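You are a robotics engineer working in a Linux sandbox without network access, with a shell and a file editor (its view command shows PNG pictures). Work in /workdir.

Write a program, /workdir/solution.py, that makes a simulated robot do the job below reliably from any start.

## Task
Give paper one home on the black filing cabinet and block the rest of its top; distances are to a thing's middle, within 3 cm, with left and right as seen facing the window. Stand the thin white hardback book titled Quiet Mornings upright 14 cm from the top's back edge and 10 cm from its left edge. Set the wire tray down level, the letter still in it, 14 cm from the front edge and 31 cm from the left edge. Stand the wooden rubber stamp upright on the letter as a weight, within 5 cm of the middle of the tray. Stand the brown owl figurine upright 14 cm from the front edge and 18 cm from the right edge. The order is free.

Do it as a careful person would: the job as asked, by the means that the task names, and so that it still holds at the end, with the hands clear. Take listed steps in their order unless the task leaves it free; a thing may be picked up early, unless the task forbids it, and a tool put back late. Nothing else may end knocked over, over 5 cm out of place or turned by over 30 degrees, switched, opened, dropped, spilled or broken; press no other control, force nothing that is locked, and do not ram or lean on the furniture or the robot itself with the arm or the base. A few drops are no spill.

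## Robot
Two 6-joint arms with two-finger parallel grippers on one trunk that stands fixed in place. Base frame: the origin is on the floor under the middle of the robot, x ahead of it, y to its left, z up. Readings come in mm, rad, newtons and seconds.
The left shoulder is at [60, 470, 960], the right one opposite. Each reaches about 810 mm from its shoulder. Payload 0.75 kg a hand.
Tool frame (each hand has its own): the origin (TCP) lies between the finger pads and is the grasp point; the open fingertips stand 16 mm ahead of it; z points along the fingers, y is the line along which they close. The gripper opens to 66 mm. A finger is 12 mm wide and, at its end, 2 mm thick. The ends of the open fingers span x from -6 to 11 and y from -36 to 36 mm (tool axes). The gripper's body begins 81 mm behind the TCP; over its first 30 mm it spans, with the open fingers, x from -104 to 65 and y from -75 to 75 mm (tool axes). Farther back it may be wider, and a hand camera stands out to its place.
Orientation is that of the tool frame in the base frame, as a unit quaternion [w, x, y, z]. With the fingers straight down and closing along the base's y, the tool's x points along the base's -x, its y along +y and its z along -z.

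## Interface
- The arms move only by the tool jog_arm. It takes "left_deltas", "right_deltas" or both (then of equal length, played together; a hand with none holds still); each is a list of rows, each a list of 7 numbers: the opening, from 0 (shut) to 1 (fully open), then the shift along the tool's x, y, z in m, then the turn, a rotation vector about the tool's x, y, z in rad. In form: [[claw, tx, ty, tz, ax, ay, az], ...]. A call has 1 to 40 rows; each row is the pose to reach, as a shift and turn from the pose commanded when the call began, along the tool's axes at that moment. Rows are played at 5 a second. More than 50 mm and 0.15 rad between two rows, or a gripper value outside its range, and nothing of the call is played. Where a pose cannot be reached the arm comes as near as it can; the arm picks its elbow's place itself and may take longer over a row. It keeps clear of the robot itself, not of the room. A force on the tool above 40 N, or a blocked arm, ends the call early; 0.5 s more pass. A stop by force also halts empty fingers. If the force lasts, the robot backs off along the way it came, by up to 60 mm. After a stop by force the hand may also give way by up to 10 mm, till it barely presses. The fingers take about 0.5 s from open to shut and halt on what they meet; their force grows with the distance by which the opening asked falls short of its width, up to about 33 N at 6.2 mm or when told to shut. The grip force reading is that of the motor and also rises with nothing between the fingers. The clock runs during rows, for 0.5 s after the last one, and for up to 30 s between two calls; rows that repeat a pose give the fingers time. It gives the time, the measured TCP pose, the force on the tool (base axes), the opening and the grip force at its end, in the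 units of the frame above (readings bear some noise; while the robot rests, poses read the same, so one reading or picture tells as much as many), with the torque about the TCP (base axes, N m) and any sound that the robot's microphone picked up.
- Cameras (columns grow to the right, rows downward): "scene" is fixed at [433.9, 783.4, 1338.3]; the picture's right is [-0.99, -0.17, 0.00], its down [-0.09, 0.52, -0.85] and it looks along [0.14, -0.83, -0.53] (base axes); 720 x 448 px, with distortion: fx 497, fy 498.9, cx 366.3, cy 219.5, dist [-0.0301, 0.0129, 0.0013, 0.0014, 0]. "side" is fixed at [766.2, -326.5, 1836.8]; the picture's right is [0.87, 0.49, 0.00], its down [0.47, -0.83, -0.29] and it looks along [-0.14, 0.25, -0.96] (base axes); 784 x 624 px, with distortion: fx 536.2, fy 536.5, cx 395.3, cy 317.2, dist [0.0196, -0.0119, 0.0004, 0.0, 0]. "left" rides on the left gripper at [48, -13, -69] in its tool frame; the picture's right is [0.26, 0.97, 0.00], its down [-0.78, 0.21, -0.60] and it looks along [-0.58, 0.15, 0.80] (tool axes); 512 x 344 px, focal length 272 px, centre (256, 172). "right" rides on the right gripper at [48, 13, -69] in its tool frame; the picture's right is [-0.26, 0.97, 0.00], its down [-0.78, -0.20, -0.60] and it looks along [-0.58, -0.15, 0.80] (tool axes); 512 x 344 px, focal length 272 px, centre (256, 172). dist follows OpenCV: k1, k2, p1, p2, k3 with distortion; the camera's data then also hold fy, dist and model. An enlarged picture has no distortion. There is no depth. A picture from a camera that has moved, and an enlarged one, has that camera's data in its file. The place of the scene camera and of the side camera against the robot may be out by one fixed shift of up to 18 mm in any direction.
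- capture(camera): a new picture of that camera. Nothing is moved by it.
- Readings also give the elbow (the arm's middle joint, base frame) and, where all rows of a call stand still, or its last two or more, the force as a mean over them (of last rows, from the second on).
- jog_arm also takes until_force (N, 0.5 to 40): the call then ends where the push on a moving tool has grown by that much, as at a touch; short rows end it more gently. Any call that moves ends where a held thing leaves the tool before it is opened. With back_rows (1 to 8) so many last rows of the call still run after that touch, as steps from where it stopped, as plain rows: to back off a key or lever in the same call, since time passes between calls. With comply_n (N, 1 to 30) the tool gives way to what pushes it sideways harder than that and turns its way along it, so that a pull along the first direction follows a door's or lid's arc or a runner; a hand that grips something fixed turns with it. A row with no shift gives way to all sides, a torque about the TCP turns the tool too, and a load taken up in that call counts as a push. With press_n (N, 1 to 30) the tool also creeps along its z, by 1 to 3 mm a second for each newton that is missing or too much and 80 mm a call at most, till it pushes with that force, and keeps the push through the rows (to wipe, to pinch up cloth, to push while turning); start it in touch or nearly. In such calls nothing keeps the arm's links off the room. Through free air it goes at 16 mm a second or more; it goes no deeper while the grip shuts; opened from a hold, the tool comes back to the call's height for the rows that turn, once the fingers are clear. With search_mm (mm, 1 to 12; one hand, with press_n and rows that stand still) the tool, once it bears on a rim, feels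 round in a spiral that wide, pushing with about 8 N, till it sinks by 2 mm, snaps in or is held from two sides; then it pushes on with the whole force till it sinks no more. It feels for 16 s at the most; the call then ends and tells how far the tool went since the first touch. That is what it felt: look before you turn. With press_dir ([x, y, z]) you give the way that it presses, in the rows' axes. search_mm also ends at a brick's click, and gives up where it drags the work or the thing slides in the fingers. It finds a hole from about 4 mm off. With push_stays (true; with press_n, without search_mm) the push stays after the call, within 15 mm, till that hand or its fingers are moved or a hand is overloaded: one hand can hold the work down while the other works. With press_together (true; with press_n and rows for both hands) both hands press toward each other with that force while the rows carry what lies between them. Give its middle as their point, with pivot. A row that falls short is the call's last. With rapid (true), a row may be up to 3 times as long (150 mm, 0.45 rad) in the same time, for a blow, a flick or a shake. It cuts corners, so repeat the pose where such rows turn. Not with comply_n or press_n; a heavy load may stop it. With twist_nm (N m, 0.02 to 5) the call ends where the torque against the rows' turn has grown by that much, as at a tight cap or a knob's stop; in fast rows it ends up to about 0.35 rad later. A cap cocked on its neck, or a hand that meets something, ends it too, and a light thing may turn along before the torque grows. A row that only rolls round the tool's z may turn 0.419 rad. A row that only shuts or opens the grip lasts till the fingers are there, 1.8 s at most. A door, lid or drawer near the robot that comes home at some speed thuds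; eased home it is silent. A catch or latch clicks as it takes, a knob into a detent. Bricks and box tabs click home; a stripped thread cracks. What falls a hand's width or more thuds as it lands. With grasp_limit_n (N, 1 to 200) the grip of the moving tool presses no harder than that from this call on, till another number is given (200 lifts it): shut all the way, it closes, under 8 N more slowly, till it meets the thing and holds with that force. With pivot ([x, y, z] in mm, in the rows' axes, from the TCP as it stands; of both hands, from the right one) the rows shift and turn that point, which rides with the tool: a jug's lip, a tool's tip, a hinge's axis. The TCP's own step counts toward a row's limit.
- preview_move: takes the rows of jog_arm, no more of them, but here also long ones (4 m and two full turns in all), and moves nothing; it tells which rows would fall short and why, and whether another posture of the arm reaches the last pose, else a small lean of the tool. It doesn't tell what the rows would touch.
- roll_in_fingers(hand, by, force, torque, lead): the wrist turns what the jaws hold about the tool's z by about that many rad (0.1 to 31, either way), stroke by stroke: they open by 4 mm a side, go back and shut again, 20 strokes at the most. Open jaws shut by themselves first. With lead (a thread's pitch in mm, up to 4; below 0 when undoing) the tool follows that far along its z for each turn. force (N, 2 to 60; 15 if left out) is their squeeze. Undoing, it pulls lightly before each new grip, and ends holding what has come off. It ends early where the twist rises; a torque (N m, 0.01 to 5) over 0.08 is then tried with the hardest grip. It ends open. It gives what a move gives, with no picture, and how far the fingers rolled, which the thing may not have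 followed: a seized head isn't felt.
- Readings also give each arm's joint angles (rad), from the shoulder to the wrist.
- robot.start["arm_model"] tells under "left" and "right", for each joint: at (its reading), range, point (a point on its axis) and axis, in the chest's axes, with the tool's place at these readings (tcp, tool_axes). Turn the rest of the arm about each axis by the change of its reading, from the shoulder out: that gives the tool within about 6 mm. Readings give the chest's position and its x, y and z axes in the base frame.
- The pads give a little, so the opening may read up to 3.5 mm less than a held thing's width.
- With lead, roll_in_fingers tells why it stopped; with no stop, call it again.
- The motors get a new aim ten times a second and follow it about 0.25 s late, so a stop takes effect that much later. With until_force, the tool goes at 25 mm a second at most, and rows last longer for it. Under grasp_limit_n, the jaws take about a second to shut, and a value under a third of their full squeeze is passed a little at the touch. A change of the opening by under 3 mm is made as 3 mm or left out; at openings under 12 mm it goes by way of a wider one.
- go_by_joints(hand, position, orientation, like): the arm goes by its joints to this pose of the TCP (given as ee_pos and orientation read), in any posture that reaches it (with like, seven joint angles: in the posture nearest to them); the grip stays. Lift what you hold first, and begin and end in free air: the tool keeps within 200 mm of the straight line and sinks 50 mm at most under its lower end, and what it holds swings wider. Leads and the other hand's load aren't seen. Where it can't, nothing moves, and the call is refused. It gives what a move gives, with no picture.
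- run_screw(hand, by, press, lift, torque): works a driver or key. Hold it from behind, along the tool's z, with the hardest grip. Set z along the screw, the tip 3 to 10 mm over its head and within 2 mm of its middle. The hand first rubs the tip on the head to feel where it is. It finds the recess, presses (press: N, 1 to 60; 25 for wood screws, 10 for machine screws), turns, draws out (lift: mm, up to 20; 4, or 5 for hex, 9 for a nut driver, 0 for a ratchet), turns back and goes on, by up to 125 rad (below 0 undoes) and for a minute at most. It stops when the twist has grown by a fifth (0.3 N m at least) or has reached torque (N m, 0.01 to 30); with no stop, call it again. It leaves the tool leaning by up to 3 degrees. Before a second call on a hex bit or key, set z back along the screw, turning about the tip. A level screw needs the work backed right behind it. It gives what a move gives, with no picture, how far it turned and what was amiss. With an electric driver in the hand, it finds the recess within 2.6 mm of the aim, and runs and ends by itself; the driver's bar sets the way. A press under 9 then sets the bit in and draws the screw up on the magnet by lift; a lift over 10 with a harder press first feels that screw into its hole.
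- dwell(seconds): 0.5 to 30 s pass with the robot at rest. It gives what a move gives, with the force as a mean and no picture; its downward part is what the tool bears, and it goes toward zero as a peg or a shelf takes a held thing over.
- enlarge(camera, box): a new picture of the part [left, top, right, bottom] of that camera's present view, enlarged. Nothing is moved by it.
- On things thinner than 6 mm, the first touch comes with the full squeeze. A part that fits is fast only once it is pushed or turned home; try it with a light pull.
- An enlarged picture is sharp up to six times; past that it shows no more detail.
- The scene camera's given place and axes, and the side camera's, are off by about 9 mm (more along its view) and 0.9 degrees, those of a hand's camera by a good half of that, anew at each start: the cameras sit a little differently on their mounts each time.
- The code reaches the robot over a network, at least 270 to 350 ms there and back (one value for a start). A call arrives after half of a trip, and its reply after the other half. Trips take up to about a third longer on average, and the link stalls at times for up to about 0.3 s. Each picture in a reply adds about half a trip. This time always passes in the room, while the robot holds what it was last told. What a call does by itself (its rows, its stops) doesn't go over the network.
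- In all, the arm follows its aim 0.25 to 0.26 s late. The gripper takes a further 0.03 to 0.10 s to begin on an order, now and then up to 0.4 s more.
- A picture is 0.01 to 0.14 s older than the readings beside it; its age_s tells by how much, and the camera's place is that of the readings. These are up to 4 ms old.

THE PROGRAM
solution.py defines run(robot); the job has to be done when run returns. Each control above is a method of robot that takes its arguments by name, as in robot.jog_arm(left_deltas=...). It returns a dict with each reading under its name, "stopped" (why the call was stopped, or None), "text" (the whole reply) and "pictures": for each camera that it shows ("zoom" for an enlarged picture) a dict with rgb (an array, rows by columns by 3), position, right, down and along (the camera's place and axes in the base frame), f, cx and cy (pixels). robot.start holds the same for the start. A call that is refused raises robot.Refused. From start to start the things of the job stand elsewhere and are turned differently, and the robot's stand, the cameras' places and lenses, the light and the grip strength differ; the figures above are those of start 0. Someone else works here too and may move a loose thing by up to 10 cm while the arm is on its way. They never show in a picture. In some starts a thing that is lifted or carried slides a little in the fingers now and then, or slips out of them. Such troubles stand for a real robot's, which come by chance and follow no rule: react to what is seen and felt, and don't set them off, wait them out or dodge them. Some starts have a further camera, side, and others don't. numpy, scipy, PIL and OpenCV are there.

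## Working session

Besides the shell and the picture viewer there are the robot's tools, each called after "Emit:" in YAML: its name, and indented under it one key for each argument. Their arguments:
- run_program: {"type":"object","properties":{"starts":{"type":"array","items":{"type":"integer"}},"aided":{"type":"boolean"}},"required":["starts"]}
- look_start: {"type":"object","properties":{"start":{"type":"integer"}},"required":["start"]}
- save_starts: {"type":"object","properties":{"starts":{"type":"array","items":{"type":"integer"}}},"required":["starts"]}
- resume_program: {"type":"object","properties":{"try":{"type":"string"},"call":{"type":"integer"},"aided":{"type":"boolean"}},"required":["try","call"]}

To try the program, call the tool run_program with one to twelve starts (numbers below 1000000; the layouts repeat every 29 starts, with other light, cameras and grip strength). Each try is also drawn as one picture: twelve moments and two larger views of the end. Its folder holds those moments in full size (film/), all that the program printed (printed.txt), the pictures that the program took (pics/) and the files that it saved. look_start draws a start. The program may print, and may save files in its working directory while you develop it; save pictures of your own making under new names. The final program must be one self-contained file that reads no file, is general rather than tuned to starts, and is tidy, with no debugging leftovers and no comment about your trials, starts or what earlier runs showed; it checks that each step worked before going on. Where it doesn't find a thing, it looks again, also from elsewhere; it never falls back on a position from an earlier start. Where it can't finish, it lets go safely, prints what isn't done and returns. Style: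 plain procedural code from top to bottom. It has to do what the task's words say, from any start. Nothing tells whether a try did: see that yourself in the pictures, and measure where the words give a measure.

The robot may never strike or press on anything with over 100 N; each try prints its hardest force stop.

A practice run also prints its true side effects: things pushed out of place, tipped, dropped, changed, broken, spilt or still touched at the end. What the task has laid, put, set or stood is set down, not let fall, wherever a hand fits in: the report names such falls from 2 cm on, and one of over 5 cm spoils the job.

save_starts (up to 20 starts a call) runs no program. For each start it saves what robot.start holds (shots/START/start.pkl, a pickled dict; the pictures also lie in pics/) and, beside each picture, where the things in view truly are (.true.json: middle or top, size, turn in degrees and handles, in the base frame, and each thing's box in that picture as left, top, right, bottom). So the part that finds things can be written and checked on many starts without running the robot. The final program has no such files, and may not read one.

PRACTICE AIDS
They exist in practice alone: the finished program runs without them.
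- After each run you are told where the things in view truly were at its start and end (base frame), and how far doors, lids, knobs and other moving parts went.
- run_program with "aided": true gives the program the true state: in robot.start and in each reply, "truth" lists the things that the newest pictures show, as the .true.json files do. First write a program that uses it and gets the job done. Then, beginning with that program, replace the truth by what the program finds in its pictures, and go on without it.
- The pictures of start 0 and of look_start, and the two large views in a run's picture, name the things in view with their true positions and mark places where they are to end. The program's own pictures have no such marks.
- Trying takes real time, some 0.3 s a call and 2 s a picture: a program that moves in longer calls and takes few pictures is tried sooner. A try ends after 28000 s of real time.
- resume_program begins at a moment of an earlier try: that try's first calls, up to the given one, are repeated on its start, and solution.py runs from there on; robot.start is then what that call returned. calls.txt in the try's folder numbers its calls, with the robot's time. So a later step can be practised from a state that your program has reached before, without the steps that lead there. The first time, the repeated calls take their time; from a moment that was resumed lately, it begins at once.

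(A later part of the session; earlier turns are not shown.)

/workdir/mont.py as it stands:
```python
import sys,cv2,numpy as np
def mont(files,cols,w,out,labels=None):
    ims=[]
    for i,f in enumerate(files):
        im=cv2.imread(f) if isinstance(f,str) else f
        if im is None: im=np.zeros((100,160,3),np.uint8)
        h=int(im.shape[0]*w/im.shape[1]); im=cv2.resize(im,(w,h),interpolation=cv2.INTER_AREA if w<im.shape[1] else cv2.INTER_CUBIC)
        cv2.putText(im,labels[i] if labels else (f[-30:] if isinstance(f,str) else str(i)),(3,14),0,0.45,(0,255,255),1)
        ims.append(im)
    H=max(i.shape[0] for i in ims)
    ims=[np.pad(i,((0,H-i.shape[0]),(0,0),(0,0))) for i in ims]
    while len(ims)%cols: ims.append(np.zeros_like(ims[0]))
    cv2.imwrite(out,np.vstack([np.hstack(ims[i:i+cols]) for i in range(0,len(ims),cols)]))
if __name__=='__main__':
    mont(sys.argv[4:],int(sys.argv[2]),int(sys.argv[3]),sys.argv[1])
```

Emit:
run_program:
  starts: [0,11]

```text
start 0: the program ran to its end; ended at 117 s after 90 calls; force stops 0; side effects: none; picture: runs/006_start0/film.png
truly, at the start (base frame, mm): hardback book middle [733.0, 129.0, 903.0], turned -90.0 degrees; filing cabinet top top [640.0, -45.0, 780.0], turned -90.0 degrees; wire letter tray middle [530.0, -272.0, 818.0], turned -89.0 degrees; rubber stamp middle [505.0, 204.0, 819.0], turned -36.0 degrees; wire letter tray top [530.0, -271.0, 784.0], turned -89.0 degrees; owl figurine middle [720.0, -368.0, 831.0], turned -86.0 degrees; letter middle [527.0, -271.0, 784.0], its own corners [[421.0, -413.0, 784.0], [637.0, -409.0, 784.0], [632.0, -130.0, 785.0], [417.0, -134.0, 784.0]], 100% lying open
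truly, at the end (base frame, mm): hardback book middle [733.0, 129.0, 903.0], turned -90.0 degrees; filing cabinet top top [640.0, -45.0, 780.0], turned -90.0 degrees; wire letter tray middle [530.0, -272.0, 818.0], turned -89.0 degrees; rubber stamp middle [505.0, 204.0, 819.0], turned -36.0 degrees; wire letter tray top [530.0, -271.0, 784.0], turned -89.0 degrees; owl figurine middle [720.0, -368.0, 831.0], turned -86.0 degrees; fifth blind slat middle [1020.0, 290.0, 1123.0], turned to 0.0 degrees (shut 0.0, open 85.0); sixth blind slat middle [1020.0, 290.0, 1170.0], turned to 0.0 degrees (shut 0.0, open 85.0); fourth blind slat middle [1020.0, 290.0, 1077.0], turned to 0.0 degrees (shut 0.0, open 85.0); seventh blind slat middle [1020.0, 290.0, 1216.0], turned to 0.0 degrees (shut 0.0, open 85.0); third blind slat middle [1020.0, 290.0, 1030.0], turned to 0.0 degrees (shut 0.0, open 85.0); eighth blind slat middle [1020.0, 290.0, 1263.0], turned to 0.0 degrees (shut 0.0, open 85.0); second blind slat middle [1020.0, 290.0, 984.0], turned to 0.0 degrees (shut 0.0, open 85.0); ninth blind slat middle [1020.0, 290.0, 1309.0], turned to 0.0 degrees (shut 0.0, open 85.0); pen middle [974.0, 350.0, 890.0], turned -88.0 degrees; first blind slat middle [1020.0, 290.0, 937.0], turned to 0.0 degrees (shut 0.0, open 85.0)
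truly, parts that move: seventh blind slat turns from 0 (shut) to 85 (open) degrees: 0 at the start, 0 to 0 on the way, 0 at the end; sixth blind slat turns from 0 (shut) to 85 (open) degrees: 0 at the start, 0 to 0 on the way, 0 at the end; eighth blind slat turns from 0 (shut) to 85 (open) degrees: 0 at the start, 0 to 0 on the way, 0 at the end; fifth blind slat turns from 0 (shut) to 85 (open) degrees: 0 at the start, 0 to 0 on the way, 0 at the end; ninth blind slat turns from 0 (shut) to 85 (open) degrees: 0 at the start, 0 to 0 on the way, 0 at the end; fourth blind slat turns from 0 (shut) to 85 (open) degrees: 0 at the start, 0 to 0 on the way, 0 at the end; tenth blind slat turns from 0 (shut) to 85 (open) degrees: 0 at the start, 0 to 0 on the way, 0 at the end; third blind slat turns from 0 (shut) to 85 (open) degrees: 0 at the start, 0 to 0 on the way, 0 at the end

start 11: the program ran to its end; ended at 109 s after 90 calls; force stops 0; side effects: none; picture: runs/006_start11/film.png
truly, at the start (base frame, mm): hardback book middle [683.0, 179.0, 903.0], turned -90.0 degrees; filing cabinet top top [590.0, 5.0, 780.0], turned -90.0 degrees; wire letter tray middle [477.0, -257.0, 818.0], turned -89.0 degrees; rubber stamp middle [535.0, 302.0, 819.0], turned -106.0 degrees; wire letter tray top [477.0, -256.0, 784.0], turned -89.0 degrees; owl figurine middle [690.0, -326.0, 831.0], turned 15.0 degrees; letter middle [474.0, -256.0, 784.0], its own corners [[368.0, -397.0, 784.0], [584.0, -394.0, 784.0], [580.0, -115.0, 785.0], [364.0, -118.0, 784.0]], 100% lying open
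truly, at the end (base frame, mm): hardback book middle [683.0, 179.0, 903.0], turned -90.0 degrees; filing cabinet top top [590.0, 5.0, 780.0], turned -90.0 degrees; wire letter tray middle [477.0, -257.0, 818.0], turned -89.0 degrees; rubber stamp middle [535.0, 302.0, 819.0], turned -106.0 degrees; wire letter tray top [477.0, -256.0, 784.0], turned -89.0 degrees; owl figurine middle [690.0, -326.0, 831.0], turned 15.0 degrees; fifth blind slat middle [970.0, 341.0, 1123.0], turned to 0.0 degrees (shut 0.0, open 85.0); sixth blind slat middle [970.0, 341.0, 1170.0], turned to 0.0 degrees (shut 0.0, open 85.0); fourth blind slat middle [970.0, 341.0, 1077.0], turned to 0.0 degrees (shut 0.0, open 85.0); seventh blind slat middle [970.0, 341.0, 1216.0], turned to 0.0 degrees (shut 0.0, open 85.0); third blind slat middle [970.0, 341.0, 1030.0], turned to 0.0 degrees (shut 0.0, open 85.0); eighth blind slat middle [970.0, 341.0, 1263.0], turned to 0.0 degrees (shut 0.0, open 85.0); second blind slat middle [970.0, 341.0, 984.0], turned to 0.0 degrees (shut 0.0, open 85.0); ninth blind slat middle [970.0, 341.0, 1309.0], turned to 0.0 degrees (shut 0.0, open 85.0); first blind slat middle [970.0, 341.0, 937.0], turned to 0.0 degrees (shut 0.0, open 85.0); pen middle [924.0, 400.0, 890.0], turned -88.0 degrees
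truly, parts that move: seventh blind slat turns from 0 (shut) to 85 (open) degrees: 0 at the start, 0 to 0 on the way, 0 at the end; eighth blind slat turns from 0 (shut) to 85 (open) degrees: 0 at the start, 0 to 0 on the way, 0 at the end; sixth blind slat turns from 0 (shut) to 85 (open) degrees: 0 at the start, 0 to 0 on the way, 0 at the end; fifth blind slat turns from 0 (shut) to 85 (open) degrees: 0 at the start, 0 to 0 on the way, 0 at the end; ninth blind slat turns from 0 (shut) to 85 (open) degrees: 0 at the start, 0 to 0 on the way, 0 at the end; fourth blind slat turns from 0 (shut) to 85 (open) degrees: 0 at the start, 0 to 0 on the way, 0 at the end; tenth blind slat turns from 0 (shut) to 85 (open) degrees: 0 at the start, 0 to 0 on the way, 0 at the end; third blind slat turns from 0 (shut) to 85 (open) degrees: 0 at the start, 0 to 0 on the way, 0 at the end
```

```bash
cd /workdir; python3 - <<'E'
import pickle,cv2,numpy as np
from mont import mont
np.set_printoptions(precision=0,suppress=True,linewidth=200)
for r in ('006_start0','006_start11'):
  O=pickle.load(open(f'runs/{r}/lag.pkl','rb'))
  for h in ('left','right'):
    E=np.array([(o[1][h]-o[0])*1000 for o in O])
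    print(r,h)
    for j in (0,1,2,3,4) if h=='left' and r=='006_start0' else (1,2): print(j,' '.join(str(int(round(x))) for x in E[:27,j]),'|',' '.join(str(int(round(x))) for x in E[40:,j]))
L=pickle.load(open('runs/006_start0/log.pkl','rb'))['log']
ids=[0,4,8,12,16,20,1,5,9,13,17,21]
mont([L[i]['pic']['rgb'][...,::-1].copy() for i in ids],3,512,'view/a.png',[L[i]['tag']+L[i]['cam'] for i in ids])
print([(e['tag'],e['read']['left_opening'],e['read']['left_grasp_force']) for e in L[::2]])
E
```

```text
006_start0 left
0 -5 -7 -11 -13 -10 -10 -11 -13 -11 -10 -6 -9 -2 -3 -9 -8 -6 -5 -7 -12 -13 -12 -11 -11 -12 -14 -10 | -6 -13 -12 -11 -10 -10 -10 -8 -9 -6 -6 -4 -4 -3 -5 -5 -6 -7 -15 -12 -9 -12 -11 -9 -10 -11
1 23 18 9 -1 -8 -15 -17 -16 -15 -15 -7 1 9 16 17 18 16 15 14 7 -2 -10 -14 -10 -15 -15 -18 | -8 -4 -5 -2 -2 -4 -4 -2 -3 5 13 22 29 38 40 40 38 39 31 21 12 4 -5 -4 -3 -10
2 9 2 -1 3 -2 1 3 -3 3 4 11 12 16 9 15 14 19 20 19 6 1 -1 -1 -3 3 -1 5 | 8 0 -6 -8 -13 -6 -2 -6 -2 1 -5 -8 -1 -1 -3 2 4 -1 -9 -3 5 4 2 -7 -11 7
3 9 9 11 18 14 10 9 16 15 12 17 29 13 14 23 19 12 15 20 9 15 17 13 16 16 17 7 | 25 24 19 19 18 15 21 17 22 29 27 24 23 18 23 20 19 23 31 23 18 20 17 17 18 15
4 2 0 -4 -5 -3 -5 -7 -5 -4 -4 1 5 2 5 -2 2 1 -2 -4 -3 -7 -8 -6 -7 -11 -6 -12 | -2 0 2 6 5 -4 -4 1 -3 6 9 18 12 12 7 7 6 9 1 -6 -7 -6 -8 0 3 -8
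006_start0 right
1 -2 24 17 7 1 -9 -14 -12 -10 -9 -1 7 15 23 24 22 25 25 25 16 8 -1 -9 -15 -11 -11 -13 | -1 -5 -9 -11 -10 -5 -9 -5 -5 5 13 19 27 38 40 36 40 37 29 21 12 4 -3 -8 -9 -4
2 -8 -6 -4 -3 -2 -1 -4 -9 -9 -8 -1 5 10 12 13 13 7 8 5 -2 -11 -12 -7 2 -1 -6 0 | -4 -8 -1 3 6 -5 3 -1 0 -4 -12 2 9 6 6 9 -1 2 -4 -5 -6 2 -1 -1 -3 -3
006_start11 left
1 18 19 9 0 -8 -13 -15 -15 -12 -12 -4 5 11 20 24 23 19 21 21 12 5 -5 -11 -11 -12 -12 -13 | -4 -4 -10 -9 -7 -8 -12 -12 -11 -3 6 12 21 29 33 38 39 37 30 19 12 4 -4 -9 -2 0
2 -2 1 -3 0 2 2 -3 0 -1 0 10 7 16 7 3 7 10 13 10 3 -4 -4 -5 -9 -11 -7 -1 | 6 -1 4 3 -3 -1 5 12 9 11 15 19 9 6 19 8 5 8 -6 -10 -10 -9 -6 -2 -4 -11
006_start11 right
1 29 21 12 4 -5 -12 -16 -13 -12 -11 -4 4 11 20 24 22 24 24 23 16 7 -2 -9 -13 -13 -8 -14 | -9 -10 -5 -3 0 -2 -6 -6 -6 1 10 17 24 32 40 46 48 46 35 29 20 11 5 -1 -2 -7
2 3 -5 1 -6 0 -6 -3 -5 -5 -5 4 7 10 4 7 9 7 6 6 -4 -5 -3 -4 -5 -6 -9 0 | 10 1 -6 -10 -11 -16 -2 2 3 -12 -5 -8 -14 -9 -11 -17 -14 -14 -14 -6 -9 -7 -13 -13 -15 0
[('claw1', 66.1, 0.1), ('claw0.75', 50.0, 0.0), ('claw0.5', 32.9, 0.1), ('claw0.25', 16.0, 0.1), ('claw0', 0.0, 26.0), ('claw1', 66.1, 0.1), ('claw1', 66.1, 0.1), ('claw0.75', 50.0, 0.1), ('claw0.5', 32.9, 0.1), ('claw0.25', 16.9, 0.1), ('claw0', 0.0, 25.6), ('claw1', 66.1, 0.0)]
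```

View /workdir/view/a.png

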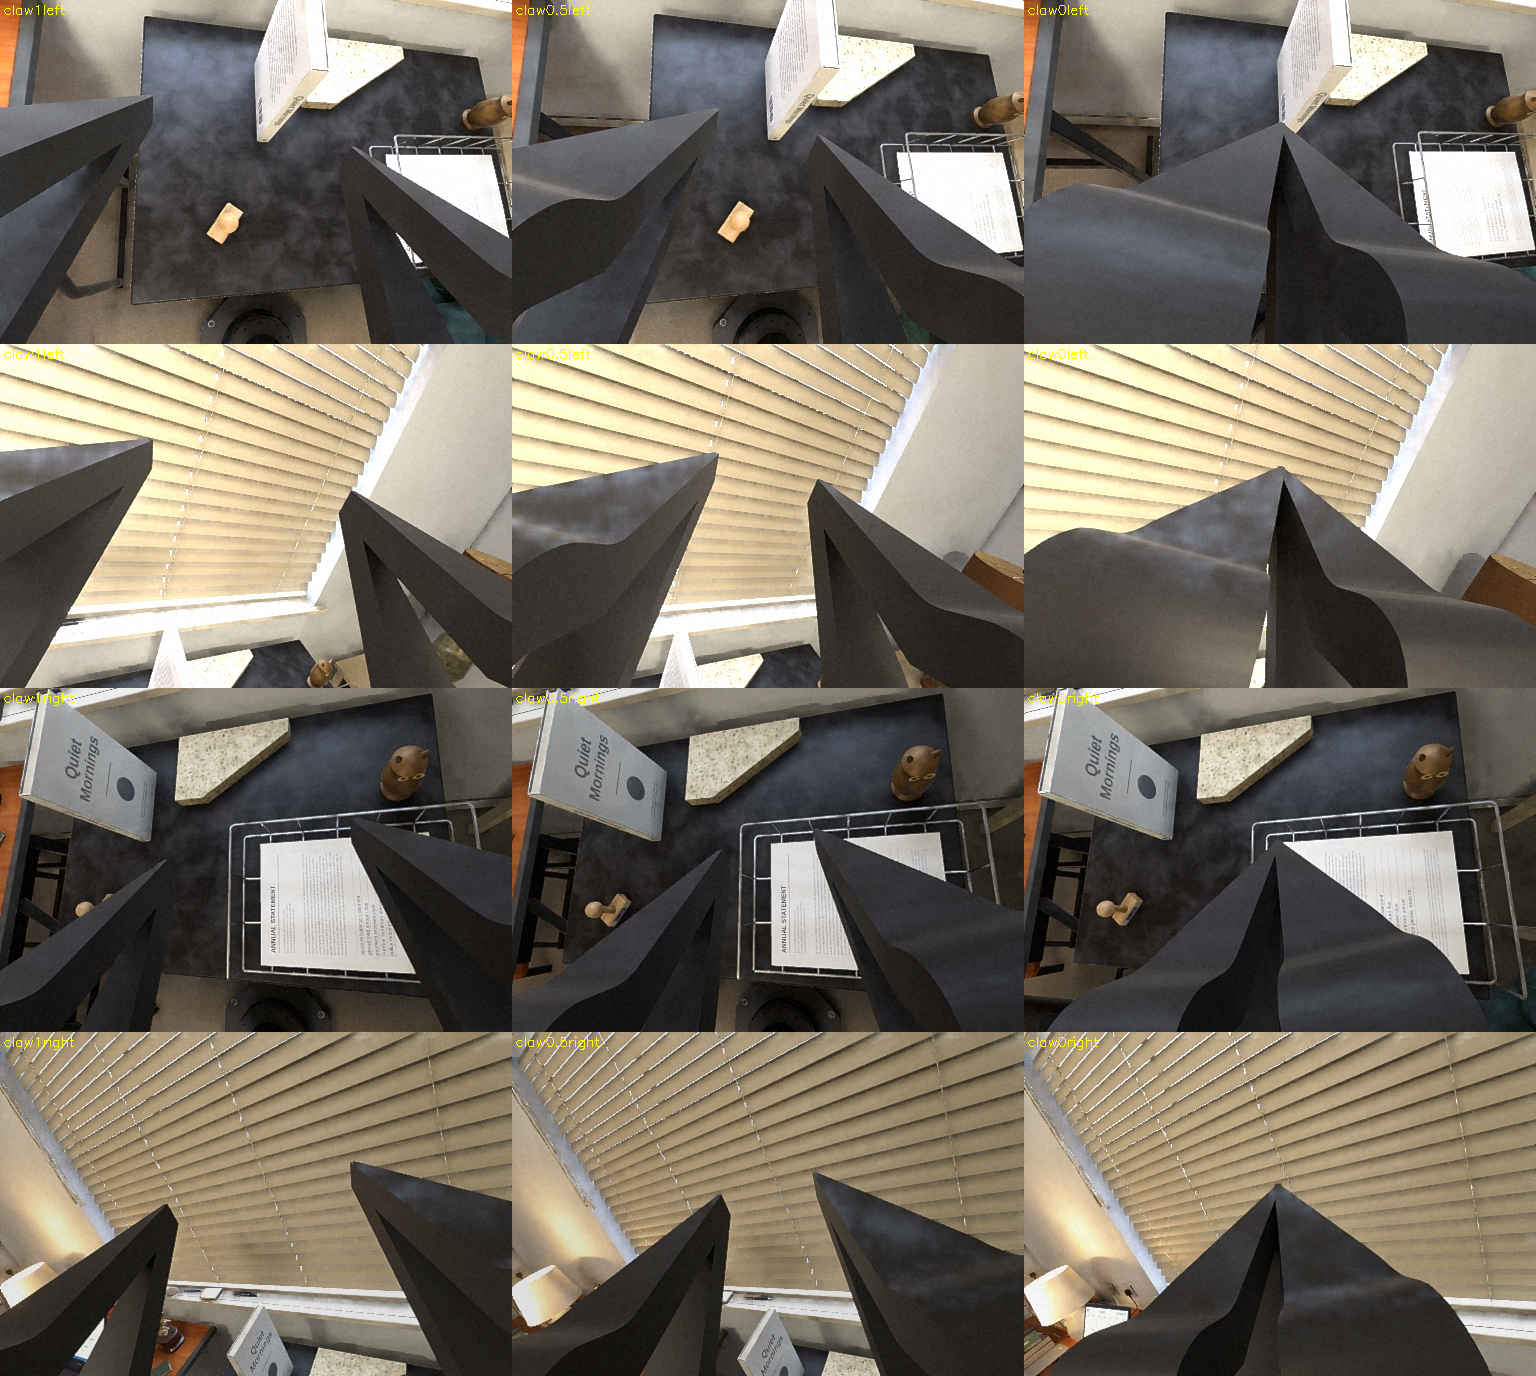

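```bash
cd /workdir
cat > dev/p1.py <<'E'
from types import SimpleNamespace

import cv2
import numpy as np
from scipy.spatial.transform import Rotation

# Lengths are in mm, angles in rad, and a pose is a 4 x 4 matrix in the base frame.
HANDS = ("left", "right")
JOINTS = [0, 1, 3, 4, 5, 6]  # the readings' third joint is a fixed dummy
UP = np.array([0.0, 0.0, 1.0])
FULL_OPENING = 66.0
JOINT_LAG = np.array([0.003, 0.016, 0.005, 0.003, 0.003, 0.002])  # friction keeps a joint this far behind its aim


class Trouble(Exception):
    """A step did not work."""


# ---------------------------------------------------------------- poses and kinematics

def pose(position=(0, 0, 0), turn=(0, 0, 0)):
    T = np.eye(4)
    T[:3, :3] = cv2.Rodrigues(np.array(turn, float))[0]
    T[:3, 3] = position
    return T


def turn_of(T):
    return Rotation.from_matrix(T[:3, :3]).as_rotvec()


def yaw_of(T):
    return np.arctan2(T[1, 0], T[0, 0])


def apply(T, points):
    return np.asarray(points, float) @ T[:3, :3].T + T[:3, 3]


def inv(T):
    return np.linalg.inv(T)


def length(v):
    return np.linalg.norm(v, axis=-1)


def wrap(angle):
    return (angle + np.pi) % (2 * np.pi) - np.pi


def blend(A, B, part):
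    """The pose that lies this part of the way from A to B."""
    T = pose(turn=part * turn_of(B @ inv(A))) @ A
    T[:3, 3] = A[:3, 3] + part * (B[:3, 3] - A[:3, 3])
    return T


def read_arm(start, hand):
    """The arm's joint axes and tool pose in the base frame, at the start's joint readings."""
    model = start["arm_model"][hand]
    chest = pose(start["chest position"], Rotation.from_matrix(np.transpose(start["chest axes"])).as_rotvec())
    axes = np.array(model["axis"])[JOINTS] @ chest[:3, :3].T
    return SimpleNamespace(
        at=np.array(model["at"])[JOINTS], limits=np.array(model["range"])[JOINTS],
        points=apply(chest, np.array(model["point"])[JOINTS]), axes=axes / length(axes)[:, None],
        tool=chest @ pose(model["tcp"], Rotation.from_matrix(np.transpose(model["tool_axes"])).as_rotvec()),
        opening=FULL_OPENING, side=np.zeros(6), holds=None)


def forward(arm, q):
    """The tool's pose, and a point on each joint's axis and its direction, at joint angles q."""
    T, points, axes = np.eye(4), [], []
    for point, axis, angle in zip(arm.points, arm.axes, q - arm.at):
        points.append(apply(T, point))
        axes.append(T[:3, :3] @ axis)
        step = pose(turn=axis * angle)
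        step[:3, 3] = point - step[:3, :3] @ point
        T = T @ step
    return T @ arm.tool, np.array(points), np.array(axes)


# ---------------------------------------------------------------- motion

def note(w, reply):
    """Keep the readings of a reply."""
    for hand, arm in w.arms.items():
        arm.q = np.array(reply[hand + "_joint angles"])[JOINTS]
        arm.gap = reply[hand + "_opening"]
        arm.force = np.array(reply[hand + "_wrist_force"])
    return reply["stopped"]


def play(w, paths, **options):
    """Run the arms through equally long lists of joint angles, leading each joint by its lag."""
    aims = {}
    for hand, path in paths.items():
        arm = w.arms[hand]
        sides = [arm.side]
        for step in np.diff([arm.q, *path], axis=0):
            sides.append(np.clip(sides[-1] + step / 0.0015, -1, 1))
        aims[hand] = [forward(arm, q + side * JOINT_LAG)[0] for q, side in zip([arm.q, *path], sides)]
        arm.side = sides[-1]
    rows = {hand: [poses[0]] for hand, poses in aims.items()}
    for k in range(1, len(path) + 1):
        steps = [inv(poses[k - 1]) @ poses[k] for poses in aims.values()]
        parts = int(max(max(length(T[:3, 3]) / 48, length(turn_of(T)) / 0.14) for T in steps)) + 1
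        for hand, poses in aims.items():
            rows[hand] += [blend(poses[k - 1], poses[k], (i + 1) / parts) for i in range(parts)]
    for first in range(0, len(rows[hand]) - 1, 40):
        deltas = {}
        for hand, poses in rows.items():
            steps = [inv(poses[first]) @ T for T in poses[first + 1:first + 41]]
            claw = w.arms[hand].opening / FULL_OPENING
            deltas[hand + "_deltas"] = [[claw, *(T[:3, 3] / 1000).tolist(), *turn_of(T).tolist()] for T in steps]
        stopped = note(w, w.robot.jog_arm(**deltas, **options))
        if stopped:
            return stopped
    return None


def eased(count):
    part = np.arange(1, count + 1) / count
    return part * part * (3 - 2 * part)


def swing(w, goals):
    """Move the arms by their joints to the given joint angles."""
    count = int(max(np.max(np.abs(q - w.arms[hand].q) / [0.04, 0.04, 0.06, 0.09, 0.09, 0.09]) for hand, q in goals.items())) + 3
    return play(w, {hand: [w.arms[hand].q + part * (q - w.arms[hand].q) for part in eased(count)] for hand, q in goals.items()})
E
cat > dev/exp3.py <<'E'

import pickle
QS=[[0.6,0.1,1.2,0,1.7,0.2],[0.62,0.42,0.7,0,2.1,0.0],[0.55,0.2,0.8,0,1.7,-1.4],[0.65,0.2,0.8,0,1.3,-2.95],[0.4,-0.1,1.1,0,1.1,-2.95],
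    [0.4,-0.25,1.3,-0.3,0.35,-2.7],[0.45,0.0,1.3,-0.3,0.9,-2.7],[0.7,0.0,1.5,-0.9,0.8,-2.2],[0.3,0.3,1.0,0.3,1.1,-2.95]]
def run(robot):
    w=SimpleNamespace(robot=robot,arms={h:read_arm(robot.start,h) for h in HANDS}); note(w,robot.start); log=[]
    swing(w,{h:a.q+[0,-0.1,-0.25,0,0.25,0] for h,a in w.arms.items()})
    for i,q in enumerate(QS):
        q=np.array(q); st=swing(w,{h:q for h in HANDS})
        if st: print(i,st)
        for h in HANDS:
            o=robot.capture(camera=h)
            log.append(dict(cam=h,tag=i,pic=dict(o['pictures'][h]),q=w.arms[h].q,want=q,gap=w.arms[h].gap,truth=o.get('truth')))
    pickle.dump(dict(start=robot.start,log=log),open('log.pkl','wb'))
E
cat dev/p1.py dev/exp3.py > solution.py; cd dev; python3 - <<'E'
import pickle; exec(open('../solution.py').read())
s=pickle.load(open('../shots/0/start.pkl','rb')); a=read_arm(s,'left')
for q in QS: T=forward(a,np.array(q))[0]; print(q,T[:3,3].round(),(T[:3,:3]@[-.58,.15,.8]).round(2))
E
```

```text
[0.6, 0.1, 1.2, 0, 1.7, 0.2] [ 396.  240. 1135.] [ 0.68 -0.15 -0.72]
[0.62, 0.42, 0.7, 0, 2.1, 0.0] [ 411.  219. 1141.] [ 0.51 -0.18 -0.84]
[0.55, 0.2, 0.8, 0, 1.7, -1.4] [ 449.  232. 1224.] [ 0.2  -0.76 -0.62]
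[0.65, 0.2, 0.8, 0, 1.3, -2.95] [ 474.  156. 1271.] [ 0.03 -0.35 -0.94]
[0.4, -0.1, 1.1, 0, 1.1, -2.95] [ 479.  293. 1325.] [ 0.28 -0.4  -0.87]
[0.4, -0.25, 1.3, -0.3, 0.35, -2.7] [ 473.  318. 1451.] [ 0.77 -0.5  -0.39]
[0.45, 0.0, 1.3, -0.3, 0.9, -2.7] [ 538.  291. 1229.] [ 0.31 -0.26 -0.91]
[0.7, 0.0, 1.5, -0.9, 0.8, -2.2] [ 518.  231. 1202.] [ 0.5  -0.13 -0.86]
[0.3, 0.3, 1.0, 0.3, 1.1, -2.95] [ 587.  252. 1169.] [-0.05 -0.54 -0.84]
```

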